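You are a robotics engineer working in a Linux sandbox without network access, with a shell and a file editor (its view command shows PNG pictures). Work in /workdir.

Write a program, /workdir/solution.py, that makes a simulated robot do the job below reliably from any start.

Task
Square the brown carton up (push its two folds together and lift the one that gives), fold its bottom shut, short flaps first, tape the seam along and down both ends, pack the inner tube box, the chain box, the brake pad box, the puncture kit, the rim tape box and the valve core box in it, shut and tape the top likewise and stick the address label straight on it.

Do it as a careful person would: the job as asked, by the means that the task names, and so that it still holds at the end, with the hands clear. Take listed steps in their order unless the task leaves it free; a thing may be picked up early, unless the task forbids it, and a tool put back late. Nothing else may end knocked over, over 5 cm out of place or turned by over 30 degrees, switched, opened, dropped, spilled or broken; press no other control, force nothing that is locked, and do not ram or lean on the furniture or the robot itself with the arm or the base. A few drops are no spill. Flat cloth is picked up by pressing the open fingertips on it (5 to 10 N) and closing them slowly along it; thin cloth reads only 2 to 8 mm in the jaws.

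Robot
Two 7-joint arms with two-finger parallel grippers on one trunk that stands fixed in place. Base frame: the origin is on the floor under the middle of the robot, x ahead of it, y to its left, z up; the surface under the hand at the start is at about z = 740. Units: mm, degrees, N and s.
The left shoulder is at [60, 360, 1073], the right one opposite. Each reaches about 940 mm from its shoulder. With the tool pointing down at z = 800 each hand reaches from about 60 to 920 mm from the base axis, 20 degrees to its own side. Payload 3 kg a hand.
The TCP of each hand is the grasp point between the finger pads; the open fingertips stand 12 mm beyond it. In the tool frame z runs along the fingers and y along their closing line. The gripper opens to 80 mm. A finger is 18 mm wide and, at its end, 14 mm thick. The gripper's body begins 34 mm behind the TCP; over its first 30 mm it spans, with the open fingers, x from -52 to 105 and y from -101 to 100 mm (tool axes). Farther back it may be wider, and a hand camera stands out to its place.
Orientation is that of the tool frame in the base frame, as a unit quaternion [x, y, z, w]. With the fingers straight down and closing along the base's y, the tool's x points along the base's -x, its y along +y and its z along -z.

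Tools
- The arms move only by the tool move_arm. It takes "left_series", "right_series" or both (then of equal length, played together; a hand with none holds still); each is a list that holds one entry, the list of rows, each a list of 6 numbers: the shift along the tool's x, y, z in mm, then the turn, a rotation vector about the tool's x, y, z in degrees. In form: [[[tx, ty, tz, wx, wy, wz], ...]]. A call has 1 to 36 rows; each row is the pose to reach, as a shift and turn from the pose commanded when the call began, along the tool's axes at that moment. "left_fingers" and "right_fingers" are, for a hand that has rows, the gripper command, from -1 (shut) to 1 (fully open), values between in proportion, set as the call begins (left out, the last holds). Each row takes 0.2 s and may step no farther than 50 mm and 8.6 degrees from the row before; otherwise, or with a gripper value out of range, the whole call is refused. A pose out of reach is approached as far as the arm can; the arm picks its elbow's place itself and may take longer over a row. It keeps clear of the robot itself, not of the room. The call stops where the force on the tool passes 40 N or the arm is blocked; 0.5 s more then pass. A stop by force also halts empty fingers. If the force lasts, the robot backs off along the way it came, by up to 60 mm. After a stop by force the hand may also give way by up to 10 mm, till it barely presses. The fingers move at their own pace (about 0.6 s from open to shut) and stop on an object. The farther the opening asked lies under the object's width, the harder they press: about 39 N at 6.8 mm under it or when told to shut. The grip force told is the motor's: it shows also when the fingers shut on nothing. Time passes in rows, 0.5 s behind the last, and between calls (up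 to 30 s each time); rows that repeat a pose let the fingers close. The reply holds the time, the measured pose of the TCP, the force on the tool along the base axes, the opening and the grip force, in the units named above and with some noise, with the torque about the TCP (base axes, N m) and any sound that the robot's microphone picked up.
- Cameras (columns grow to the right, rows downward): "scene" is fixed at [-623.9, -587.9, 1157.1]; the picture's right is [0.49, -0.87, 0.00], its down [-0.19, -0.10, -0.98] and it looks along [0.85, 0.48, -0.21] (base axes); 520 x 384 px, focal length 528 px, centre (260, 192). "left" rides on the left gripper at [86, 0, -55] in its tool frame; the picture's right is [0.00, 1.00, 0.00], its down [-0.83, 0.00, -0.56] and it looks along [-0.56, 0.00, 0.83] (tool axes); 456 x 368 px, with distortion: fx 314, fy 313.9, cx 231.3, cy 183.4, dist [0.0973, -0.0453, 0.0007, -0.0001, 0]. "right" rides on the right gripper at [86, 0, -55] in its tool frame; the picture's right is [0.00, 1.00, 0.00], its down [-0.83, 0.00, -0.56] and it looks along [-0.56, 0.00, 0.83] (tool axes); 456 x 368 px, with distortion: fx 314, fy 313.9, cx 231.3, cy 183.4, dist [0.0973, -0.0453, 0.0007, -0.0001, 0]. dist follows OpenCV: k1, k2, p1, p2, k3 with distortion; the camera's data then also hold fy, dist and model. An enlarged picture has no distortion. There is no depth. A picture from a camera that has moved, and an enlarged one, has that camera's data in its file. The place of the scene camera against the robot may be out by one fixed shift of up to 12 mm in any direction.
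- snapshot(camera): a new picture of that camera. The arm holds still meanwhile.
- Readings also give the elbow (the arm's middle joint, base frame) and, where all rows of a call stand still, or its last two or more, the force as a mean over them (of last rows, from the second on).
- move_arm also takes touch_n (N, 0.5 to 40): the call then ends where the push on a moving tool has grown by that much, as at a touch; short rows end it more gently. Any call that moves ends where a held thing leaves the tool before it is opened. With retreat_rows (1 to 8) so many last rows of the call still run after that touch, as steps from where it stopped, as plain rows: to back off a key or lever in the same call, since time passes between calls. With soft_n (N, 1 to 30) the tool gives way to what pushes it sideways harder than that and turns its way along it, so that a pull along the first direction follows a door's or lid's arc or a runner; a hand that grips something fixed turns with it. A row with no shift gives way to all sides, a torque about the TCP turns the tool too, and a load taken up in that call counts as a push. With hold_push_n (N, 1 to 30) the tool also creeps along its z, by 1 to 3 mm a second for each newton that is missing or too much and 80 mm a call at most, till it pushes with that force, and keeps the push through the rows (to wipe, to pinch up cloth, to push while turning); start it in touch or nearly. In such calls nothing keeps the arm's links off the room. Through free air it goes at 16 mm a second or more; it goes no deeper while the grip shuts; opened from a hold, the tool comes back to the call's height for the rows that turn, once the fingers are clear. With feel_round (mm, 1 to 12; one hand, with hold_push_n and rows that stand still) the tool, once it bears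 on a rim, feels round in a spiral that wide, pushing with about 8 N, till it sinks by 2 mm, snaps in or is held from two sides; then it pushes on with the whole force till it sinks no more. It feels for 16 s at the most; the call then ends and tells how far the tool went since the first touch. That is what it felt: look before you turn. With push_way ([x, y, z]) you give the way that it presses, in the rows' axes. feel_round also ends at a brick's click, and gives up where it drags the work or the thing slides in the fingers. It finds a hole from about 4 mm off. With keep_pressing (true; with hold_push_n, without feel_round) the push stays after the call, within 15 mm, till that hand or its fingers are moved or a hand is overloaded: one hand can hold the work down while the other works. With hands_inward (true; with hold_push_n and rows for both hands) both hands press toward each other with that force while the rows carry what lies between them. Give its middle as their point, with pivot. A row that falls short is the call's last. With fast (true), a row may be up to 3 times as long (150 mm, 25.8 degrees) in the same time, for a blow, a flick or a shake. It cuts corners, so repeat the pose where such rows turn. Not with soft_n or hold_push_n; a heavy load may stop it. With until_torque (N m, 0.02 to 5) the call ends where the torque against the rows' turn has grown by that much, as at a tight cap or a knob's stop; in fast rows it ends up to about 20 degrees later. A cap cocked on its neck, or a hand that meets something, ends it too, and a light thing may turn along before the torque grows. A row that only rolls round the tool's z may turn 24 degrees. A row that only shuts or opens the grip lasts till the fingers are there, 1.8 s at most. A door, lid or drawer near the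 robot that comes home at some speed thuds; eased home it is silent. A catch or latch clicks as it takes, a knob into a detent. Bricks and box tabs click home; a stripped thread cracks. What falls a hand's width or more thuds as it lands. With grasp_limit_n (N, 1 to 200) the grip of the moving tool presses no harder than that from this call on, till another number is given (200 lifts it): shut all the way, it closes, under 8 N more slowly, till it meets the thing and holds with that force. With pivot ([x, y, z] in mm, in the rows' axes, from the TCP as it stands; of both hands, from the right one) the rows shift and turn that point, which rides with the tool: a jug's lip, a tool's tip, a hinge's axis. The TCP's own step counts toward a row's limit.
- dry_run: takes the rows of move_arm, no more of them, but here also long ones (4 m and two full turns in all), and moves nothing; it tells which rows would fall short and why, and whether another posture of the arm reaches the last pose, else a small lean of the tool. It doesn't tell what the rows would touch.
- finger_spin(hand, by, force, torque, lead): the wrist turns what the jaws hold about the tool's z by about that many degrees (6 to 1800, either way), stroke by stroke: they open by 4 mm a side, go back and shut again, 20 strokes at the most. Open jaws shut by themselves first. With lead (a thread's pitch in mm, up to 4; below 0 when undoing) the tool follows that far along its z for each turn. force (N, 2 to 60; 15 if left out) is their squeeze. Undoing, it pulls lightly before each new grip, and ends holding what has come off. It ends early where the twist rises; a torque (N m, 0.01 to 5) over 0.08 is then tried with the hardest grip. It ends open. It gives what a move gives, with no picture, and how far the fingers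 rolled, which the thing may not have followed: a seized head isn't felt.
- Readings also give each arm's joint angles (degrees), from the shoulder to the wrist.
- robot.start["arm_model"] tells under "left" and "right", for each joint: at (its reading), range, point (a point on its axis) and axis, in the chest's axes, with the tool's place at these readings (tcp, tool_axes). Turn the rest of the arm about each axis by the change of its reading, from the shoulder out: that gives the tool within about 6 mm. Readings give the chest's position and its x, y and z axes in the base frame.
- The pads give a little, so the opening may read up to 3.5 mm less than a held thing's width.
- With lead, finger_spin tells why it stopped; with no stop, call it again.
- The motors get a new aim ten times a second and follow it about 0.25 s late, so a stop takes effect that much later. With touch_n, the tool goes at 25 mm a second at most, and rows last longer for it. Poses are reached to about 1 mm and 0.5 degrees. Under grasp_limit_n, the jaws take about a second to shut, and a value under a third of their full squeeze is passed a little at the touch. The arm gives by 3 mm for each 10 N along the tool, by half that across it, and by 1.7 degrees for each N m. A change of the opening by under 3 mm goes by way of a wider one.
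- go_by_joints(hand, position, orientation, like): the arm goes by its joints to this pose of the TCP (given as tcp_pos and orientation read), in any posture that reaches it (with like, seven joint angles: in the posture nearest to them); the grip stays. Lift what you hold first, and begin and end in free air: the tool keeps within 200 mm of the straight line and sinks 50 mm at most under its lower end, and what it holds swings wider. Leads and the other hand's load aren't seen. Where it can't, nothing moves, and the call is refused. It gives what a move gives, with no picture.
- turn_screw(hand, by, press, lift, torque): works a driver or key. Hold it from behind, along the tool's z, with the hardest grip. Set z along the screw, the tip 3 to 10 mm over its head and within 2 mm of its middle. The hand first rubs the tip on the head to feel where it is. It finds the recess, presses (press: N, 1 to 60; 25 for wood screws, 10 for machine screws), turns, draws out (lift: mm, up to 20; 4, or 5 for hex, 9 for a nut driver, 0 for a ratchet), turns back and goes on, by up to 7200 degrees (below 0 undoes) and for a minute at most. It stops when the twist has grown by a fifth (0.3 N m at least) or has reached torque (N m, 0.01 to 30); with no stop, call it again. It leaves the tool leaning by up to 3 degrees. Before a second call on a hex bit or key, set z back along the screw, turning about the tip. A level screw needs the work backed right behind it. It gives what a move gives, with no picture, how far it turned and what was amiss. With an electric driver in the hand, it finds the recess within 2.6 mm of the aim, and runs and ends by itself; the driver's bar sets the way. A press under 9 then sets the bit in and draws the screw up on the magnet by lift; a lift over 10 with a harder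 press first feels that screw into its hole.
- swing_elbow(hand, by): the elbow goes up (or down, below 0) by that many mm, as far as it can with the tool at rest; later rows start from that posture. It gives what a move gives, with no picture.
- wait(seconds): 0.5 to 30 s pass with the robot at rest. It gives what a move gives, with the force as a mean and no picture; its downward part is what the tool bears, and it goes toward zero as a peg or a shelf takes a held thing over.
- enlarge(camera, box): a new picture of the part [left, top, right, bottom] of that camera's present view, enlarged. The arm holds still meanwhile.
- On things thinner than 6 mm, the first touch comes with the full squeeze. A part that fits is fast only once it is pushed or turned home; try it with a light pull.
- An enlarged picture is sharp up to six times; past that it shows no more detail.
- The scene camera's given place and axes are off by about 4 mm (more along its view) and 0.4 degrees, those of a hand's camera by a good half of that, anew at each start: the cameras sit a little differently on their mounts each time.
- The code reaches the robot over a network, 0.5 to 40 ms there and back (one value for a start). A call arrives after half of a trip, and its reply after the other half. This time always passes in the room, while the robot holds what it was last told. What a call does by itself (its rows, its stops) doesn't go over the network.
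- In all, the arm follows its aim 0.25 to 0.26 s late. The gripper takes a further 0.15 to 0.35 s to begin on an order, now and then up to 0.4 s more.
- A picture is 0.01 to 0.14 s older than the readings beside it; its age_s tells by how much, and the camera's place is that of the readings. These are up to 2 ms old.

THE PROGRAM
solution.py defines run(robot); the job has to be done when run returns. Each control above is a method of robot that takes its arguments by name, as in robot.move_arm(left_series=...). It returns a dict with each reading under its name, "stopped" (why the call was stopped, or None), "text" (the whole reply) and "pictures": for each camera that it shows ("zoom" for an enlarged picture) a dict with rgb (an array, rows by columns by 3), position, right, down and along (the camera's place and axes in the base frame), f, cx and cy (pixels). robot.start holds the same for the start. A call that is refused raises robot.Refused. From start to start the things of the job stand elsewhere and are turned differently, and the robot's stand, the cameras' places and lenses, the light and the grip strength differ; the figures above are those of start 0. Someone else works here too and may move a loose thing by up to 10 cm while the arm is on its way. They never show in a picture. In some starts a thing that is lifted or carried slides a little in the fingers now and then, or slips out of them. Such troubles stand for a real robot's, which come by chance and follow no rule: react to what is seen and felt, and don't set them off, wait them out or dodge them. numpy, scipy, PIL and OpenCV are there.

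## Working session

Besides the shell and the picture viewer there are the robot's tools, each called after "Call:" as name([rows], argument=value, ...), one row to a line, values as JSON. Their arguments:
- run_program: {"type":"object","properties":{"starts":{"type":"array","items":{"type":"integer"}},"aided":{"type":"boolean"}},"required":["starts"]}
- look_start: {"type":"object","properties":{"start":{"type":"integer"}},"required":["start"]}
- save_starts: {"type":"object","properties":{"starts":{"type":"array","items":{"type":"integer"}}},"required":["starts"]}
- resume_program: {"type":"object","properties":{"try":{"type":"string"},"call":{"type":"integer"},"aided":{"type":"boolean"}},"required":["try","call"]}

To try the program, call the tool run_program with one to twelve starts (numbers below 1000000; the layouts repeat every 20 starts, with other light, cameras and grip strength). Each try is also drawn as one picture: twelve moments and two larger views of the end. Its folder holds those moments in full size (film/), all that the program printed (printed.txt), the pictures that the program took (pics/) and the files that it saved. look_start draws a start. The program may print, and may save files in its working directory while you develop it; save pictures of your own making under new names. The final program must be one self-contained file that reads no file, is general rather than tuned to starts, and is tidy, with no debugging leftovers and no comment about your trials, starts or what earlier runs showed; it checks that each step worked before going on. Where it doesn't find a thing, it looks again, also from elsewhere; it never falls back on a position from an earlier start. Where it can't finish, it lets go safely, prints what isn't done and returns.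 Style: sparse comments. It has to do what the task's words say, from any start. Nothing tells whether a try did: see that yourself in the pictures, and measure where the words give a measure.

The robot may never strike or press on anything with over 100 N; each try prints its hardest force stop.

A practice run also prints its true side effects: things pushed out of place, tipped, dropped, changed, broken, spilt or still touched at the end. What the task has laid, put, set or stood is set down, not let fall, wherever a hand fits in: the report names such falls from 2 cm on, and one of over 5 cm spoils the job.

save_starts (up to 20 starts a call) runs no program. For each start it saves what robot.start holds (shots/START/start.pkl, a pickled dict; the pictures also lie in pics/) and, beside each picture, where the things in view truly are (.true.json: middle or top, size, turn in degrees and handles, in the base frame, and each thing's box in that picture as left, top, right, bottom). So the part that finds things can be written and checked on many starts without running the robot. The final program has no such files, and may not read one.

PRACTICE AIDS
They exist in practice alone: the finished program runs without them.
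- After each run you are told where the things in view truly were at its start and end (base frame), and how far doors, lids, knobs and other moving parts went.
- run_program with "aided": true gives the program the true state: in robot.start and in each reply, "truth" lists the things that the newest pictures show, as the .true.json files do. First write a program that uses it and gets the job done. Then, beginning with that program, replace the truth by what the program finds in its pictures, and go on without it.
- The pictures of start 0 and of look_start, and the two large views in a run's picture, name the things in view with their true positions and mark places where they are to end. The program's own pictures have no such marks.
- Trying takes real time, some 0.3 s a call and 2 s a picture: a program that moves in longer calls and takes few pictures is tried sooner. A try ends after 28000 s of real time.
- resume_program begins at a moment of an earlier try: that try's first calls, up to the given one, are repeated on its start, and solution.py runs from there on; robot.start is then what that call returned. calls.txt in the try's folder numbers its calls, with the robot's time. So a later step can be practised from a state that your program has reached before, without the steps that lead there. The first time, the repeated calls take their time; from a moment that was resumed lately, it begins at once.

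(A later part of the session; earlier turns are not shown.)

```bash
cd /workdir; sed -n 560,880p src/f_job.py; cat dev/wrap.py
```

```text
            self.put('right', place, opening, touch_n=6)
        self.gun_home = None

    def hold_flaps(self):
        """Presses both long flaps flat with the left hand, closing the fingers so that they don't slide."""
        bot, begin = self.bot, np.clip(min(self.flaps[2:]) - 2, 34, 50)
        r = (35 + 3.5 * cos(begin)) / sin(begin)
        bot.travel(left=mul(self.carton, on_seam(self.rim, 80)), gaps=80)
        for a in (begin, 54, 65, 77):
            dz = r * cos(a) + 3.5 * sin(a) - 3.5 - 1.5 * (a > begin)
            bot.move(left=mul(self.carton, on_seam(self.rim, dz)), gaps=2 * (75 - r * sin(a) + 3.5 * cos(a)))
        bot.move(left=mul(self.carton, on_seam(self.rim, -6)), gaps=2 * (75 - r), step=3, hold=2)

    def lay_tape(self):
        """Rolls the tape up the far end, along the seam and down the near end, and cuts it there."""
        bot, rim, carton = self.bot, self.rim, self.carton
        self.swing_gun(mul(carton, gun_ready(rim)))
        self.hold_flaps()
        roller = Roller(bot, carton, rim, self.droop())
        roller.go(150, 30, 0, step=25)
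        roller.go(142, -43, 0, step=25)
        roller.go(131, -43, 0)
        # The tape sticks from about 4 N on, and little more than that turns the handle in the fingers.
        roller.follow((0, 0), 0, 6, lambda x, z: roller.feeds or roller.presses(4.4, 1.1))
        roller.follow((0, 0), 8, 4.5, lambda x, z: z > -9)
        if not roller.feeds:
            raise Failed('the tape does not stick')
        wall = min(roller.at[0], 118)
        roller.follow((0, 90), 4, 4.5, lambda x, z: x < wall - 16)
        roller.follow((90, 90), 9, 8, lambda x, z: x < wall - 36)
        aside = vec(-40, 110, rim + 83), lean(heading(45), 20)
        bot.move(left=[up(bot.aim['left'], 60), mul(carton, aside), mul(carton, beside_seam(rim, 40))])
        bot.move(left=[mul(carton, beside_seam(rim, dz)) for dz in (8, 4, 1, -2, -7)], gaps=50, step=12, hold=1)
        for x, tilt in ((40, 0), (0, 10), (-35, 25), (-65, 42), (-90, 56)):
            roller.advance(roller.at[0] - x, 8, tilt, step=8)
        roller.advance(5, 6)
        top = roller.at[1]
        roller.follow((90, 180), 5, 5, lambda x, z: z < top - 6)
        # The gun's head would hook on the rim of the wall, so it passes that with a gap.
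        wall = roller.at[0]
        for x, z in ((wall - 10, top - 12), (wall - 10, top - 32), (wall - 1, top - 32)):
            roller.go(x, z, 56, step=8)
        roller.normal = 180
        roller.follow((180, 180), 0, 6, lambda x, z: roller.presses(4.6, 0.5))
        roller.follow((180, 180), 7, 5.5, lambda x, z: z < top - 64)
        for tilt in range(48, 19, -4):
            roller.advance(0, 5, tilt, turn=2)
            if bot.heard('snap') or np.linalg.norm(roller.push) > 13:
                break
        roller.go(*roller.at - (25, 0), roller.tilt, step=5)
        roller.go(-165, 83, 20, step=15)
        bot.move(left=up(bot.aim['left'], 80))

    def tape(self):
        """Tapes the seam; a strip that turns out incomplete gets another one over it."""
        if min(self.flaps[2:]) < 33:
            self.fold_longs()
        if min(self.flaps[2:]) < SHUT or not self.is_taped():
            if self.troubled:
                self.stand_by()
                self.see_gun()
                self.to_station()
            self.take_gun()
            self.lay_tape()
            self.flaps[:] = 90
            self.put_gun_back()
            if not self.is_taped():
                raise Failed('the tape does not run along the seam and down both ends')
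        self.see_carton()
        if min(self.flaps[2:]) < SHUT:
            raise Failed('the tape does not hold the flaps shut')
        with contextlib.suppress(Failed):
            self.attempt('put the tape gun back', self.put_gun_back, 3)

    def is_taped(self):
        views = self.look_around(self.carton, self.rim, place_of(self.carton)[2] - 78, 400)
        return tape_contrast(views, self.carton, self.rim) > 0.1

    def turn_over(self):
        """Turns the carton upright, and sets it down where the goods can be reached beside its open flaps."""
        rim, stay = RIM_UPRIGHT, (0 * Z, np.eye(3))
        if self.rim == rim:
            return

        def turning(k, press=-15):
            carton, tilt = flipping(stay, stay, k)
            return carried(both(on_end, (press, END_GRIP, tilt)), up(carton, {0: END_GRIP - 190, 1: -11 - END_GRIP}.get(k, 0)))
        self.carry(self.plan(self.carton, range(78, 103, 12), joined(both(on_end, (-20, self.rim - 27, 15)), turning(0), turning(0.5))))
        self.see_carton()
        work = joined(turning(1), both(in_flap, ('long', 0, 12), ('long', 115), ('short', 0, 12), ('short', 120)), both(on_short, (rim, SPLAYED, 0, 20), (rim, 135)),
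                      [[box_release(name, size) for name, (size, _) in GOODS.items()][::2], []])
        grasps = [self.grasps(name, p) for name, p in self.goods.items()]

        def in_the_way(place):
            solids = carton_solids(place, rim, [SPLAYED - 6] * 4)
            return sum(choose(options, lambda option: [crowding(option[1], solids, 25)])[0] for options in grasps) / 2
        goal = self.plan(self.carton, range(66, 103, 12), work, in_the_way)
        held = self.clamp(self.carton, lambda side, press: on_end(side, press, END_GRIP, 54), [])
        press = 113.5 - apply(held[0][0], (-9, 0, 12))[0]
        way = [carried(both(on_end, (press, END_GRIP, tilt)), carton)
               for carton, tilt in (flipping(self.carton, goal, k) for k in np.linspace(0, 1, 25))]
        self.bear(*joined(*way), turn=6)
        self.carton, self.rim, self.flaps, self.bot.above = goal, rim, vec(0, 0, 0, 0), TABLE + 205
        self.set_down(mul(goal, (178 * Z, rot(X, 180))), *(both(on_end, (p, END_GRIP, 116)) for p in (press, -25)))
        self.see_carton()

    def splay(self):
        """Bends the top flaps outward, out of the way of the hand."""
        for kind, end in (('long', 115), ('short', 120)):
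            self.start_at(in_flap, (kind, 0, 12), (kind, end), 26)
            self.sweep(in_flap, [(kind, a) for a in (*range(0, end, 10), end)], step=12, hold=2)
            self.sweep(in_flap, [(kind, a) for a in range(end, 40, -15)], step=25)
        self.flaps[:] = SPLAYED
        self.see_carton()
        if max(self.flaps) > -45:
            raise Failed('the top flaps do not stay open')

    def grasps(self, name, p, pitches=(0,)):
        """The ways to take a box, as (cost, (pose, points that the hand passes)), the carton left aside."""
        size, solids, arm = p[3:], self.solids(name), self.bot.arm['left']
        cases = list(itertools.product((0, 90, 180, 270) if size[0] == size[1] else (90, 270), (0, -8, 8, -15, 15), pitches))
        poses = [mul((vec(*p[:2], TABLE + size[2] / 2), rot(Z, p[2] + turn) @ rot(Y, roll)), box_grasp(name, size, pitch))
                 for turn, roll, pitch in cases]
        strain = arm.strain([up(pose, dz) for pose in poses for dz in (0, 70)]).reshape(-1, 2).max(1)
        points = [np.vstack([hand_points(up(pose, dz), size[1] + 14) for dz in (0, 30, 60, 90)]) for pose in poses]
        return [(abs(roll) / 4 + abs(pitch) + more + crowding(option[1], solids, 8), option)
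                for (_, roll, pitch), more, option in zip(cases, strain, zip(poses, points))]

    def plan_grasp(self, name, p):
        solids, arm = carton_solids(self.carton, self.rim, self.flaps), self.bot.arm['left']
        twist = arm.split(mul(self.carton, box_release(name, p[3:])))[2]
        for pitches in ((0,), (0, -8, 8, -16, 16)):
            cost, (grasp, _) = choose(self.grasps(name, p, pitches),
                                      lambda option: [crowding(option[1], solids), abs(arm.split(option[0])[2] - twist) / 200])
            if cost < 25:
                break
        return grasp

    def see_box(self, name):
        fallen = name in self.fallen
        self.goods[name] = self.close_in(name, 'left', self.goods[name],
                                         lambda views, near: find_box(views, name, lambda p: self.is_free(p, name), near, fallen),
                                         functools.partial(self.plan_grasp, name), 150 if fallen else 45, min(80, self.goods[name][4] + 16))

    def is_packed(self, name):
        self.bot.travel(left=camera_pose(self.carton[0], self.carton[1][:, 1], 8, 400), gaps=80)
        view, hue = self.bot.look('left'), GOODS[name][1]
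        inside = view.mask([apply(self.carton, block((-110, 110), (-75, 75), (0, 40)))]) * view.valid
        return ((view.hues[hue] if hue else box_score(None)(view)) * inside).sum() > 300

    def lay_flat(self, name):
        """Pushes over a box that has come to stand on its side or end."""
        p, solids = self.goods[name], self.solids(name, carton=True)
        grasp, box = self.plan_grasp(name, p), spot(*p[:3])

        def push(side):
            # The finger rises with the box; on a level path it would only slide it.
            return [shift(grasp, box[1] @ (0, side * y, z)) for y, z in ((6, 0), (20, 9), (p[4] + 28, 9))]

        def troubles(side):
            lying = apply(box, wire(block((-p[3] / 2, p[3] / 2), (0, side * (p[4] / 2 + p[5])), (10, p[4]))))
            yield crowding(lying, solids) + max(0, self.edge + 20 - lying[:, 0].min())
            yield crowding(hand_points(push(side)[-1], p[4] + 18), solids) + self.bot.arm['left'].strain(push(side)).max()
        inward = np.sign(apply(inv(box), self.carton[0])[1])
        side = choose([(0, inward), (5, -inward)], troubles)[1]
        self.reach(name, 'left', grasp, p[4] + 18)
        self.bot.move(left=push(side), step=5, touch_n=9)
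        self.bot.move(left=up(self.bot.aim['left'], 60))
        self.see_box(name)

    def draw_in(self, name):
        """Slides a box toward the middle of the bench, away from what keeps the fingers off it."""
        p, solids = self.goods[name], self.solids(name, carton=True)
        top, inward = touch(vec(*p[:2], TABLE + p[5]), self.plan_grasp(name, p)[1]), bearing(self.flat[0][:2] - p[:2])
        corners = apply(spot(*p[:3]), wire(block((-p[3] / 2, p[3] / 2), (-p[4] / 2, p[4] / 2), (10,))))

        def troubles(by):
            yield crowding(corners + by, solids, 25) + max(0, self.edge + 20 - (corners + by)[:, 0].min())
            yield crowding(hand_points(shift(top, by), p[4] + 18), solids)
        by = choose([(abs(a) / 10, 45 * heading(inward + a)) for a in range(-100, 101, 25)], troubles)[1]
        self.slide('left', top, shift(top, by), 6)
        p[:2] += by[:2]
        self.see_box(name)

    def pack(self, name):
        if not is_near(self.bot.aim['right'], PARKED['right'], 20, 20):
            self.bot.travel(right=PARKED['right'])
        try:
            self.see_box(name)
        except Unseen:
            # A box that slipped and is nowhere on the bench may have fallen into the carton.
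            if name not in self.fallen or not self.is_packed(name):
                raise
        else:
            if self.goods[name][5] > GOODS[name][0][2] + 20:
                self.lay_flat(name)
            elif self.missed is not None and np.linalg.norm(self.goods[name][:2] - self.missed) < 10:
                self.draw_in(name)
            p = self.goods[name]
            grasp, self.missed = self.plan_grasp(name, p), p[:2].copy()
            self.reach(name, 'left', grasp, p[4] + 18, 9 if name in self.fallen else 6)
            self.grip(name, 'left', p[4] - 1, p[4] + 18)
            self.missed = None
            self.held['left'] = grasp, p[4] + 18
            self.put('left', mul(self.carton, box_release(name, p[3:])), p[4] + 8, 45)
        del self.goods[name]

    def take_label(self):
        bot = self.bot

        def over_label(distance):
            bot.travel(right=camera_pose(vec(*self.label[:2], LABEL_Z), -X, 25, distance), gaps=80)
            return [bot.look('right')]

        def peel(slant, *cases):
            return [mul(spot(*self.label, LABEL_Z), on_label((x - 57, 0, z), slant)) for x, z in cases]

        def strain(slant):
            way = peel(slant, (45, 90), (-8, 23), (14, 3))
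            return bot.arm['right'].follow(bot.arm['right'].descend(way[:1], [LABEL_GRIP_SEED])[0], way)
        try:
            self.label = self.seek('address label', lambda views: find_label(views, self.label), lambda: over_label(260), lambda: over_label(400))
        except Unseen:
            if self.slant is None:
                raise
            # A label that is neither on the feeder nor on the carton still sticks to a finger.
            bot.go('right', peel(self.slant, (60, 220))[0], LABEL_GRIP_SEED)
            for gap in (30, 14, 7, 0):
                bot.move(gaps={'right': gap}, hold=2)
            return
        slant = self.slant = choose([(0, 45), (12, 36)], strain)[1]
        bot.go('right', peel(slant, (45, 90))[0], LABEL_GRIP_SEED)
        bot.move(right=peel(slant, (-8, 23), (-4, 3), (14, 3)), gaps=44, step=15)
        for x, z, gap in ((14, 3, 24), (16, 9, 14), (19, 17, 8), (27, 28, 7), (29, 31, 0)):
            bot.move(right=peel(slant, (x, z)), gaps=gap, hold=2)
        bot.move(right=peel(slant, (28, 43), (40, 73), (60, 113), (60, 220)), step=10)

    def is_labelled(self):
        with contextlib.suppress(Unseen):
            self.stuck_at = self.seek('address label', lambda views: find_label(views, place_of(self.carton), TABLE + LID),
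                                      *self.around(self.carton, self.rim))
        return self.stuck_at is not None

    def stick_label(self):
        """Lays the label beside the seam, its far end first, and holds it there while the fingers let go."""
        bot, carton = self.bot, self.carton

        def lay(*cases):
            return [mul(carton, on_label((x, -33, LID + z), self.slant, curl)) for x, z, curl in cases]

        def press(dz):
            return mul(carton, rest(lean(Y, 50), -19, 19, vec(37, -22, LID + dz), Z))
        if self.slant is not None and self.is_labelled():
            return
        self.take_label()
        bot.travel(left=mul(carton, (vec(37, 150, 210), lean(Y, 50))), gaps=10)
        bot.move(right=lay((13, 170, 52), (13, 100, 52)), step=25)
        bot.move(right=lay((13, 87, 52), (-11, 68, 54), (-24, 44, 58), (-28, 31, 58)), step=5, hold=1)
        bot.move(left=[mul(carton, (vec(37, 80, 170), lean(Y, 50))), press(15)])
        bot.move(left=press(-4), step=3, hold=1)
        bot.move(gaps={'right': 26}, hold=2)
        bot.move(right=shift(bot.aim['right'], carton[1] @ (-20, -60, 2)), step=4)
        bot.move(left=press(60), right=up(bot.aim['right'], 150))
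        if not self.is_labelled():
            raise Failed('the label is not to be seen on the carton')

    def rub_label(self):
        yaw = place_of(self.carton)[2]

        def dab(x, *heights):
            return [mul(spot(*self.stuck_at[:2], yaw), rest(lean(Y, 0), -19, 19, vec(x, 0, LID + dz), Z)) for dz in heights]
        self.bot.travel(*dab(36, 40), PARKED['right'], gaps=10)
        for x in (36, 0, -36):
            self.bot.move(left=dab(x, 12, 6, 3, 1, -1, -4), step=12, hold=1)
            self.bot.move(left=dab(x, 12), step=8)
        self.see_carton()
        if abs(wrap(self.stuck_at[2] - yaw, 90)) > 8:
            raise Failed('the label is crooked')

    def recover(self, trouble):
        """Notes where a dropped thing has to be looked for, frees the hands and looks at the carton again."""
        if isinstance(trouble, Dropped):
            hand = 'left' if 'left hand' in str(trouble) else 'right'
            below = self.bot.pose(hand)
            if self.held.pop(hand, None) and hand == 'right':
                self.gun = vec(*mul(below, inv(GUN_GRIP))[0][:2], self.gun[2], 0, 0)
            elif hand == 'left':
                name = next(name for name in GOODS if name in self.goods)
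                self.goods[name][:2] = below[0][:2]
                self.fallen.add(name)
        self.let_go()
        if self.carton is not None:
            self.see_carton()
        elif self.tube is not None:
            with contextlib.suppress(Failed):
                self.see_tube()

    def attempt(self, name, step, tries=5):
        trouble = None
        for self.troubled in range(tries):
            try:
                if trouble:
                    self.recover(trouble)
                return step()
            except Failed as new:
                trouble = new
                print(f'{name}: {trouble}')
        with contextlib.suppress(Failed):
            self.recover(trouble)
        raise trouble

    def steps(self):
        return [('find the things', self.survey), ('square the carton', self.square), ('stand it bottom up', self.stand_up),
                ('fold the short bottom flaps', self.fold_shorts), ('move it within reach of the tape gun', self.to_station),
                ('fold the long bottom flaps', self.fold_longs), ('tape the bottom', self.tape),
                ('turn it upright', self.turn_over), ('open the top flaps', self.splay),
                *((f'pack the {name}', functools.partial(self.pack, name)) for name in GOODS),
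                ('look at the carton', self.see_carton),
                ('fold the short top flaps', self.fold_shorts), ('move it within reach of the tape gun', self.to_station),
                ('fold the long top flaps', self.fold_longs), ('tape the top', self.tape),
                ('stick the label on', self.stick_label), ('press the label down', self.rub_label)]

# ================= dev wrapper
import sys, pickle, base64, time, builtins, traceback
np.set_printoptions(precision=1, suppress=True, linewidth=200)
_log = open('log.txt', 'w')
def print(*a): builtins.print(*a); log('PRINT', *a)
def log(*a): builtins.print(*a, file=_log, flush=True)
class Proxy:
    def __init__(s, r, n=0, start=None):
        s.r, s.n, s.Refused, s.truth, s.t = r, n, r.Refused, {}, 0
        s.start = {**(start or {}), **r.start}
    def __getattr__(s, name):
        def call(**k):
            rep = getattr(s.r, name)(**k); s.n += 1; s.t = rep.get('time_s', s.t)
            if name in ('snapshot', 'enlarge'):
                for t in rep.get('truth') or []: s.truth[t['name']] = t; t['n'] = s.n
            elif name != 'dry_run' and (VERBOSE or rep.get('stopped')):
                log('    %d %s %.0fs' % (s.n, name[:4], s.t), *['%s %s F%s g%.0f%s %s' % (h[0], np.round(rep[h + '_tcp_pos']).astype(int), vec(*rep[h + '_ft_force']), rep[h + '_finger_gap'], ' T%s' % np.round(100 * vec(*rep[h + '_torque']) @ Rotation.from_quat(rep[h + '_orientation']).as_matrix()).astype(int) if h == 'right' and 18 < rep[h + '_finger_gap'] < 25 else '', np.round(rep[h + '_joint angles']).astype(int).tolist() if VERBOSE > 1 or rep.get('stopped') or name != 'move_arm' or len(k.get(h + '_series', [[]])[0]) > 9 else '') for h in HANDS if VERBOSE > 1 or rep.get('stopped') or h + '_series' in k or k.get('hand') == h],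 str(rep.get('stopped') or '')[:150])
            if name == 'dry_run' and 'every row' not in rep['text']: log('    %d DRY' % s.n, rep['text'][:260])
            if name == 'move_arm' and not rep.get('stopped'):
                t = [l for l in rep['text'].split('\n') if 'short' in l or 'reach' in l]
                if t: log('    %d TEXT' % s.n, ' '.join(t)[:300])
            snd = [l for l in rep.get('text', '').split('\n') if 'sound' in l.lower() or 'heard' in l.lower()]
            if snd and set(snd[0][7:].split(', ')) != {'rip'}: log('    %d SOUND' % s.n, snd)
            return rep
        return call
def true_carton(px):
    T = px.truth; o = []
    if 'brown carton' in T:
        t = T['brown carton']; o.append('C%s y%s t%s' % (t['centre'], t['yaw'], t['tilt']))
    for n, t in sorted(T.items()):
        if 'now' in t and t['n'] >= px.n - 1: o.append('%s=%g' % (''.join(w[0] for w in n.split()[2:]), t['now']))
    return ' '.join(o)
def shot(px, tag, views, parts):
    ims = []
    for v in views:
        im = v.rgb.copy()
        if parts is not None:
            for p in outline_points(v, parts)[3]: cv2.circle(im, (int(round(p[0])), int(round(p[1]))), 1, (255, 0, 255), -1)
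        ims.append(im)
    cv2.imwrite('v%03d_%s.png' % (px.n, tag), np.hstack(ims)[:, :, ::-1])
    pickle.dump([(v.picture, v.tool, v.gap_, v.hidden) for v in views], open('v%03d_%s.pkl' % (px.n, tag), 'wb'))
_vi = View.__init__
def _vi2(s, picture, tool, gap, hidden=()):
    _vi(s, picture, tool, gap, hidden); s.picture, s.tool, s.gap_, s.hidden = picture, tool, gap, hidden
View.__init__ = _vi2
def terr(px, name, xy, yaw, per=180):
    t = px.truth.get(name)
    return '' if not t else 'err %s %.1f' % (np.array(xy) - t['centre'][:2], wrap(yaw - t['yaw'], per))
def hook(px):
    g = globals()
    def wrapf(name, model, extra):
        f = g[name]
        def w(views, *a, **k):
            t0 = time.process_time(); p = f(views, *a, **k)
            log('  %d %s' % (px.n, name), a[0] if a and isinstance(a[0], str) else '', None if p is None else vec(*p), '' if p is None and name != 'find_carton' else extra(p, *a), '%.1fs' % (time.process_time() - t0))
            if len(views) < 4 or p is None or name == 'find_flat': shot(px, name[5:], views, None if p is None else model(p, *a))
            return p
        g[name] = w
    def flat_err(p, *a):
        t = px.truth.get('brown carton'); return terr(px, 'brown carton', p[:2], p[2] - 90, 360)
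    def carton_err(p, *a):
        t = px.truth.get('brown carton')
        if not t or p is None: return true_carton(px)
        d = (vec(*t['centre'][:2], 0) - vec(*p[:2], 0)) @ rot(Z, p[2])
        return 'err [%.1f %.1f] %.1f | ' % (d[0] - 0 * sin(p[3]), abs(d[1]) - 76.75, wrap(p[2] - t['yaw'], 180)) + true_carton(px)
    wrapf('find_flat', lambda p, *a: flat_model(p), flat_err)
    wrapf('find_tube', lambda p, *a: tube_model(p), lambda p, *a: flat_err(p) + ' ' + true_carton(px))
    wrapf('find_carton', lambda p, rim, *a: carton_model(rim)(p), carton_err)
    wrapf('find_gun', lambda p, *a: gun_model(p), lambda p, *a: terr(px, 'red tape gun', apply(gun_pose(p), (-140, 48, 0))[:2], p[2]))
    wrapf('find_label', lambda p, near=None, z=LABEL_Z: rigid(LABEL, z=z)(p), lambda p, *a: terr(px, 'address label', p[:2], p[2] - 90))
    wrapf('find_box', lambda p, n, *a: box_model(p[3:])(p), lambda p, n, *a: terr(px, n, p[:2], p[2], 90 if 'rim' in n else 180))
    plan = Job.best_place
    def plan2(s, *a, **k):
        t0 = time.process_time(); r = plan(s, *a, **k); log('  plan', place_of(r), 'cost %.1f' % LASTC[0], '%.1fs' % (time.process_time() - t0)); return r
    Job.best_place = plan2
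    ft = g['fit']
    def fit2(sights, guess, spread, *a):
        r = ft(sights, guess, spread, *a)
        if sys._getframe(1).f_code.co_name == 'square': log('  hover', r[0] - guess, 'share %.2f' % r[1]); shot(px, 'hover', [s[0] for s in sights], flat_model(r[0]))
        return r
    g['fit'] = fit2
    tc = g['tape_contrast']
    def tc2(vs, c, rim):
        r = tc(vs, c, rim); log('  %d tape_contrast %.2f' % (px.n, r)); shot(px, 'ends', vs, None); pickle.dump((c, rim), open('v%03d_endspose.pkl' % px.n, 'wb')); return r
    g['tape_contrast'] = tc2
    rg = Roller.go
    def rg2(s, *a, **k):
        rg(s, *a, **k); log('  R %d' % px.n, '%.0f,%.0f t%d n%.0f F%.1f,%.1f g%.1f' % (*s.at, s.tilt, s.normal, *s.push, s.pried), 'SNAP' * s.bot.heard('snap') + '~' * s.bot.heard('rip'))
    Roller.go = rg2
    dr = Job.droop
    def dr2(s):
        r = dr(s); t = px.truth.get('red tape gun'); log('  G droop %.1f' % r, t and t['tilt'], 'grip', s.bot.reply['right_grasp_force'], s.handle); return r
    Job.droop = dr2
    ch = g['choose']
    def ch2(*a):
        r = ch(*a); LASTC[0] = r[0]
        if not isinstance(r[1], tuple) or isinstance(r[1][0], (int, float)): log('  choose', r)
        return r
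    g['choose'] = ch2
LASTC = [0]
def run(robot):
    ck = pickle.loads(base64.b64decode(RESUME)) if RESUME else None
    px = Proxy(robot, ck['n'] if ck else 0, ck and ck['start']); hook(px)
    job = Job(px); first = 0
    if ck:
        job.__dict__.update(ck['job']); job.bot.__dict__.update(ck['bot']); first = ck['i']
        if job.gun is not None and len(job.gun) == 3: job.gun = vec(*job.gun, 0, 0)
    try:
        if 'experiment' in globals(): return experiment(job, px)
        for i, (name, step) in enumerate(job.steps()):
            if i < first: continue
            if i > LAST: break
            pickle.dump({'n': px.n, 'i': i, 'start': {k: px.start[k] for k in ('arm_model', 'chest position')},
                         'job': {k: v for k, v in job.__dict__.items() if k != 'bot'},
                         'bot': {k: getattr(job.bot, k) for k in ('aim', 'above')}}, open('ck%02d.pkl' % i, 'wb'))
            log('== %d %s (call %d, %.0fs)' % (i, name, px.n, px.t))
            if hasattr(job, 'attempt'): job.attempt(name, step)
            else: step()
        log('DONE', px.n, px.t)
    except Exception as e:
        log('FAILED', repr(e), [(f.name, f.lineno) for f in traceback.extract_tb(e.__traceback__)][1:])
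        for h in HANDS: log('   ', h, job.bot.pose(h)[0], 'aim', job.bot.aim[h][0], np.round(job.bot.reply[h + '_joint angles']))
    for cam in ('scene', 'left', 'right'):
        cv2.imwrite('end_%s.png' % cam, px.snapshot(camera=cam)['pictures'][cam]['rgb'][:, :, ::-1])
    log('end', true_carton(px))
```

```bash
cd /workdir; cat tmp/g1.py; cat tmp/ck.py; cat tmp/ed.py; cat tmp/xl.py; cat dev/s.sh dev/l.sh dev/r.sh; ls runs | tail -30; df -h . | tail -1
```

```text
exec(open('/workdir/tmp/ck.py').read())
import glob,time
fs=['083_start118/v194','083_start118/v206','083_start118/v227']+[f[14:-8] for r in ('076_start67',) for f in sorted(glob.glob('/workdir/runs/%s/*gun.pkl'%r))[-1:]]
fs=[f+'_gun' for f in fs]+[f[14:-4] for f in sorted(glob.glob('/workdir/runs/080_start76/*carton.pkl'))[4:6]]+['083_start%d/v010_flat'%k for k in (101,112,116)]
ims=[]; f0=fit; S=[]
def fit(s,*a):
    r=f0(s,*a)
    if len(a)==2: S.append('%d:%d/%d'%(sys._getframe(1).f_locals['rest'][1],r[0][2],100*r[1]))
    return r
import sys
for f in fs:
    vs=views('/workdir/runs/%s.pkl'%f); j=loadck(f.split('/')[0],6); near=j.gun; S.clear()
    t0=time.time(); r=find_dropped_gun(vs,near)
    print(f,len(vs),*S,r,'%.1fs'%(time.time()-t0))
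    v=vs[min(len(vs)-1,1)]; im=v.rgb.copy()
    if r is not None:
        for part in gun_model(r,[GUN_HANDLE, GUN_ROLL, GUN_ROLLER, GUN_PLATE]): cv2.polylines(im,[cv2.convexHull(np.round(v.project(part)).astype(np.int32))],True,(0,255,255))
    ims.append(im)
ims=[ims[k] for k in (0,1,3,4)]
cv2.imwrite('/workdir/tmp/m.png',np.hstack(ims)[:,:,::-1])
exec(open('/workdir/tmp/rv.py').read())
class Dummy: pass
def loadck(run,i):
    ck=pickle.load(open(f'/workdir/runs/{run}/ck{i:02d}.pkl','rb'))
    st=dict(ck['start'])
    for h in HANDS:
        st[h+'_tcp_pos']=ck['bot']['aim'][h][0]; st[h+'_orientation']=Rotation.from_matrix(ck['bot']['aim'][h][1]).as_quat(); st[h+'_ft_force']=[0,0,0]
    d=Dummy(); d.start=st; job=Job(d); job.__dict__.update(ck['job']); job.bot.__dict__.update(ck['bot']); return job
def _p(f): return f if f.startswith('/') else '/workdir/src/'+f
def sub(f,a,b):
    f=_p(f); s=open(f).read(); assert s.count(a)==1,(f,a,s.count(a)); open(f,'w').write(s.replace(a,b))
def cut(f,a,b,new):
    f=_p(f); s=open(f).read(); assert s.count(a)==1,(f,a,s.count(a)); i=s.index(a); j=s.index(b,i+1) if b else len(s); open(f,'w').write(s[:i]+new+s[j:])
F,E,D,C,B,A=['/workdir/src/'+n for n in ('f_job.py','e_poses.py','d_things.py','c_vision.py','b_arm.py','a_geom.py')]

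def experiment(job, px):
    bot = job.bot
    mv = bot.move; k = [0]
    def mv2(*a, **kw):
        mv(*a, **kw)
        if 'right' in kw and bot.pose('right')[0][2] < 880 and bot.pose('right')[0][1] < -250:
            cv2.imwrite('z%d.png' % k[0], px.enlarge(camera='right', box=[110, 150, 350, 368])['pictures']['zoom']['rgb'][:, :, ::-1]); k[0] += 1
    bot.move = mv2
    job.take_label()
#!/bin/bash
# s.sh RUNPREFIX : troubles of each start
for d in /workdir/runs/$1_start*; do echo "-- $(basename $d): $(grep '^==' $d/log.txt | tail -1)"; grep -E "PRINT|FAILED|DONE|DRY|SOUND|None|TEXT|  G " $d/log.txt | grep -v snap | sed 's/  */ /g' | cut -c1-${2:-230} | head -${3:-24}; done
#!/bin/bash
# l.sh RUN FROM TO : log between steps, short
sed -n "/^== $2 /,/^== ${3:-99} /p" /workdir/runs/$1/log.txt | grep -v "^  choose" | sed 's/  */ /g; s/\[ /[/g; s/np.float64//g' | cut -c1-${4:-190}
#!/bin/bash
# r.sh RUN [width] : roller steps in short
grep -E '^  R |PRINT|tape_contrast|  G ' /workdir/runs/$1/log.txt | awk '{ if ($1=="R") {printf "%s %s %s %s%s%s|", $3,$4,$5,$6,($7 ~ /^g-?0\.[0-2]$/?"":" "$7),($8?" "$8:"")} else print "\n"$0}' | sed 's/ n[0-9]* F/ /g; s/ t0 / /g; s/ t56 / /g' | grep -v '^$' | cut -c1-${2:-1700}
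077_start82
078_start69
078_start82
079_start69
080_start67
080_start68
080_start70
080_start72
080_start73
080_start74
080_start75
080_start76
080_start77
080_start78
080_start79
080_start80
081_start77
082_start77
083_start101
083_start102
083_start104
083_start105
083_start112
083_start113
083_start114
083_start115
083_start116
083_start117
083_start118
083_start119
/dev/vda        252G  6.1G   76G   8% /
```

```bash
cd /workdir; d=$(ls -d runs/083_start118*); ls $d | head -80; grep -n -A40 '== 6' $d/log.txt | cut -c1-260 | head -10; grep -n 'PRINT\|left the tool\|find_gun' $d/log.txt | cut -c1-300
```

```text
calls.txt
ck00.pkl
ck01.pkl
ck02.pkl
ck03.pkl
ck04.pkl
ck05.pkl
ck06.pkl
ck07.pkl
ck08.pkl
ck09.pkl
ck10.pkl
ck11.pkl
ck12.pkl
ck13.pkl
ck14.pkl
ck15.pkl
ck16.pkl
ck17.pkl
ck18.pkl
ck19.pkl
end_left.png
end_right.png
end_scene.png
film
film.png
log.txt
pics
printed.txt
solution.py
v010_box.pkl
v010_box.png
v010_flat.pkl
v010_flat.png
v020_box.pkl
v020_box.png
v033_flat.pkl
v033_flat.png
v043_flat.pkl
v043_flat.png
v047_hover.pkl
v047_hover.png
v059_tube.pkl
v059_tube.png
v073_carton.pkl
v073_carton.png
v080_carton.pkl
v080_carton.png
v093_carton.pkl
v093_carton.png
v101_carton.pkl
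v101_carton.png
v105_gun.pkl
v105_gun.png
v107_gun.pkl
v107_gun.png
v183_carton.pkl
v183_carton.png
v186_ends.pkl
v186_ends.png
v186_endspose.pkl
v189_carton.pkl
v189_carton.png
v194_gun.pkl
v194_gun.png
v196_gun.pkl
v196_gun.png
v206_gun.pkl
v206_gun.png
v211_carton.pkl
v211_carton.png
v215_gun.pkl
v215_gun.png
v217_gun.pkl
v217_gun.png
v227_gun.pkl
v227_gun.png
v232_carton.pkl
v232_carton.png
v237_gun.pkl
144:== 6 tape the bottom (call 101, 168s)
145-    102 move 169s l [ 541  225 1136] F[-0.3  0.1  1. ] g80  
146-    103 move 173s r [ 604 -157 1048] F[0.4 0.7 0.3] g50 [34, 7, -9, 115, -20, 59, 33] 
147-    104 move 174s r [ 602 -158  881] F[-0.1  0.5  0.6] g50  
148-  105 find_gun  [ 771.  -183.8    1.4    0.     0. ] err [-2.1  1.7] 0.4 0.2s
149-    106 move 175s r [ 603 -155  882] F[ 0.5 -0.2 -0.4] g50  
150-  107 find_gun  [ 769.5 -184.1    1.4    0.     0. ] err [-3.6  1.5] 0.4 0.2s
151-    108 move 177s r [ 592 -156  816] F[-0.4  0.2  0. ] g50  
152-    109 move 179s r [ 591 -155  770] F[0.2 0.5 0.2] g50  
153-    110 move 180s r [ 591 -155  770] F[-0.7  0.5 -0.6] g30  
7:  10 find_gun  [ 772.3 -185.2    1.5    0.     0. ] err [-0.9  0.3] 0.5 0.8s
148:  105 find_gun  [ 771.  -183.8    1.4    0.     0. ] err [-2.1  1.7] 0.4 0.2s
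150:  107 find_gun  [ 769.5 -184.1    1.4    0.     0. ] err [-3.6  1.5] 0.4 0.2s
350:    177 move 281s l [ 541  225 1136] F[ 0.7  0.1 -0.6] g50 [2, -12, 13, 122, 4, 69, -78] r [ 602 -155 1001] F[ 0.9 -0.7 -1.2] g0 [-2, 10, 26, 119, -24, 52, 37] stopped in row 8 (right hand): the held thing left the tool; the commanded pose is now the measured one
352:PRINT tape the bottom: stopped in row 8 (right hand): the held thing left the tool; the commanded pose is now the measured one
366:  194 find_gun  None  1.0s
368:  196 find_gun  None  0.8s
373:  206 find_gun  None  3.0s
374:PRINT put the tape gun back: the tape gun is not to be seen
382:  215 find_gun  None  1.1s
384:  217 find_gun  None  0.9s
389:  227 find_gun  None  4.4s
390:PRINT put the tape gun back: the tape gun is not to be seen
399:  237 find_gun  None  1.0s
401:  239 find_gun  None  1.0s
406:  249 find_gun  None  4.1s
407:PRINT put the tape gun back: the tape gun is not to be seen
581:  415 find_gun  None  0.9s
583:  417 find_gun  None  0.9s
588:  427 find_gun  None  4.2s
589:PRINT tape the top: the tape gun is not to be seen
598:  437 find_gun  None  0.9s
600:  439 find_gun  None  0.9s
605:  449 find_gun  None  4.2s
606:PRINT tape the top: the tape gun is not to be seen
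615:  459 find_gun  None  1.0s
617:  461 find_gun  None  0.8s
622:  471 find_gun  None  4.0s
623:PRINT tape the top: the tape gun is not to be seen
632:  481 find_gun  None  0.5s
634:  483 find_gun  None  0.4s
639:  493 find_gun  None  4.3s
640:PRINT tape the top: the tape gun is not to be seen
649:  503 find_gun  None  1.0s
651:  505 find_gun  None  0.8s
656:  515 find_gun  None  4.2s
657:PRINT tape the top: the tape gun is not to be seen
```

```bash
cd /workdir; python3 tmp/g1.py; sed -n 340,356p runs/083_start118/log.txt | cut -c1-200; ls runs/080_start76 | tr '\n' ' '; grep -n 'PRINT\|find_gun' runs/080_start76/log.txt | cut -c1-200
```

```text
083_start118/v194_gun 1 0:-26/41 90:-25/52 [ 755.2 -271.7  -25.9   -6.    90. ] 0.3s
083_start118/v206_gun 6 0:-200/38 0:-19/43 0:159/40 90:-199/43 90:-22/80 90:160/43 180:-200/38 180:-20/47 180:159/39 [ 761.2 -267.5  -23.    -6.    90. ] 1.8s
083_start118/v227_gun 6 0:-200/39 0:-19/43 0:159/39 90:-199/43 90:-22/80 90:159/43 180:-200/39 180:-20/47 180:159/40 [ 760.8 -267.7  -22.9   -6.    90. ] 1.7s
076_start67/v431_gun 1 None 0.2s
080_start76/v101_carton 2 90:3/13 180:4/26 None 0.5s
080_start76/v114_carton 2 90:3/12 180:4/18 None 0.5s
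083_start101/v010_flat 6 0:-177/58 0:2/76 0:182/57 90:-178/56 90:4/52 90:180/56 180:-178/53 180:2/47 180:181/53 [ 687.7 -369.8    2.1    0.     0. ] 1.6s
083_start112/v010_flat 6 0:-180/44 0:0/58 0:179/42 90:-181/60 90:0/42 90:178/60 180:-181/42 180:-1/31 180:178/42 [ 115.2 -300.1  178.5   -6.    90. ] 1.6s
083_start116/v010_flat 6 0:-184/46 0:-4/78 0:175/46 90:-184/43 90:-4/57 90:175/43 180:-184/42 180:-4/52 180:175/42 [ 802.3 -360.3   -4.4    0.     0. ] 1.7s
       [-0. , -0.1, -1. ]])), (array([ 578.9, -146.6, 1069.2]), array([[-1. ,  0. ,  0.1],
       [ 0. ,  1. , -0.1],
       [-0.1, -0.1, -1. ]])), (array([ 590.9, -151.4, 1070.1]), array([[-1. , -0. ,  0.1],
       [-0. ,  1. , -0.2],
       [-0.1, -0.2, -1. ]])), (array([ 598.3, -154.2, 1070.7]), array([[-1. , -0. ,  0.1],
       [-0. ,  1. , -0.2],
       [-0.1, -0.2, -1. ]])), (array([ 600.8, -155.1, 1071. ]), array([[-1. , -0. ,  0.1],
       [-0.1,  1. , -0.2],
       [-0.1, -0.2, -1. ]]))])
    176 move 279s r [ 602 -155 1069] F[-0.6 -0.2 -3.8] g22 T[ 7 22 -7] [-3, 5, 28, 114, -19, 60, 32] 
    177 move 281s l [ 541  225 1136] F[ 0.7  0.1 -0.6] g50 [2, -12, 13, 122, 4, 69, -78] r [ 602 -155 1001] F[ 0.9 -0.7 -1.2] g0 [-2, 10, 26, 119, -24, 52, 37] stopped in row 8 (right hand): the held 
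    177 SOUND ['heard: thud']
PRINT tape the bottom: stopped in row 8 (right hand): the held thing left the tool; the commanded pose is now the measured one
    178 move 282s r [ 599 -150 1062] F[0.3 0.  0.1] g0  
    179 move 283s l [ 541  226 1157] F[ 0.2  0.5 -0.3] g50  
    180 move 287s l [ 540  225 1144] F[ 0.3 -0.8 -0.1] g80 [2, -12, 12, 121, 4, 70, -78] r [ 540 -104 1144] F[ 0.4 -0.2  0. ] g80 [0, -4, 27, 112, 3, 71, -64] 
    181 go_b 288s r [ 541 -105 1144] F[1.4 0.  0.2] g80 [26, -3, 1, 112, 2, 71, -63] 
calls.txt ck00.pkl ck01.pkl ck02.pkl ck03.pkl ck04.pkl ck05.pkl ck06.pkl end_left.png end_right.png end_scene.png film film.png log.txt pics printed.txt solution.py v010_flat.pkl v010_flat.png v013_flat.pkl v013_flat.png v023_flat.pkl v023_flat.png v027_hover.pkl v027_hover.png v040_tube.pkl v040_tube.png v054_carton.pkl v054_carton.png v061_carton.pkl v061_carton.png v074_carton.pkl v074_carton.png v082_carton.pkl v082_carton.png v086_gun.pkl v086_gun.png v088_gun.pkl v088_gun.png v101_carton.pkl v101_carton.png v114_carton.pkl v114_carton.png v117_carton.pkl v117_carton.png v120_carton.pkl v120_carton.png v125_carton.pkl v125_carton.png v128_carton.pkl v128_carton.png v131_carton.pkl v131_carton.png v136_carton.pkl v136_carton.png v139_carton.pkl v139_carton.png v142_carton.pkl v142_carton.png v147_carton.pkl v147_carton.png v150_carton.pkl v150_carton.png v153_carton.pkl v153_carton.png 7:  10 find_gun  [ 801.4 -366.5   -4.9    0.     0. ] err [ 2.  -3.7] 0.1 0.7s
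134:  86 find_gun  [ 801.4 -364.7   -4.9    0.     0. ] err [ 2. -2.] 0.1 0.1s
136:  88 find_gun  [ 800.7 -365.    -5.     0.     0. ] err [ 1.4 -2. ] 0.0 0.2s
143:PRINT tape the bottom: stopped in row 22 (right hand): the held thing left the tool; the commanded pose is now the measured one
156:PRINT tape the bottom: stopped in row 3 (right hand): the force on the tool passed its limit at 40 N (the readings are from after the stop); the commanded pose is now the measured one
167:PRINT tape the bottom: the carton is not to be seen
176:PRINT tape the bottom: the carton is not to be seen
185:PRINT tape the bottom: the carton is not to be seen
```

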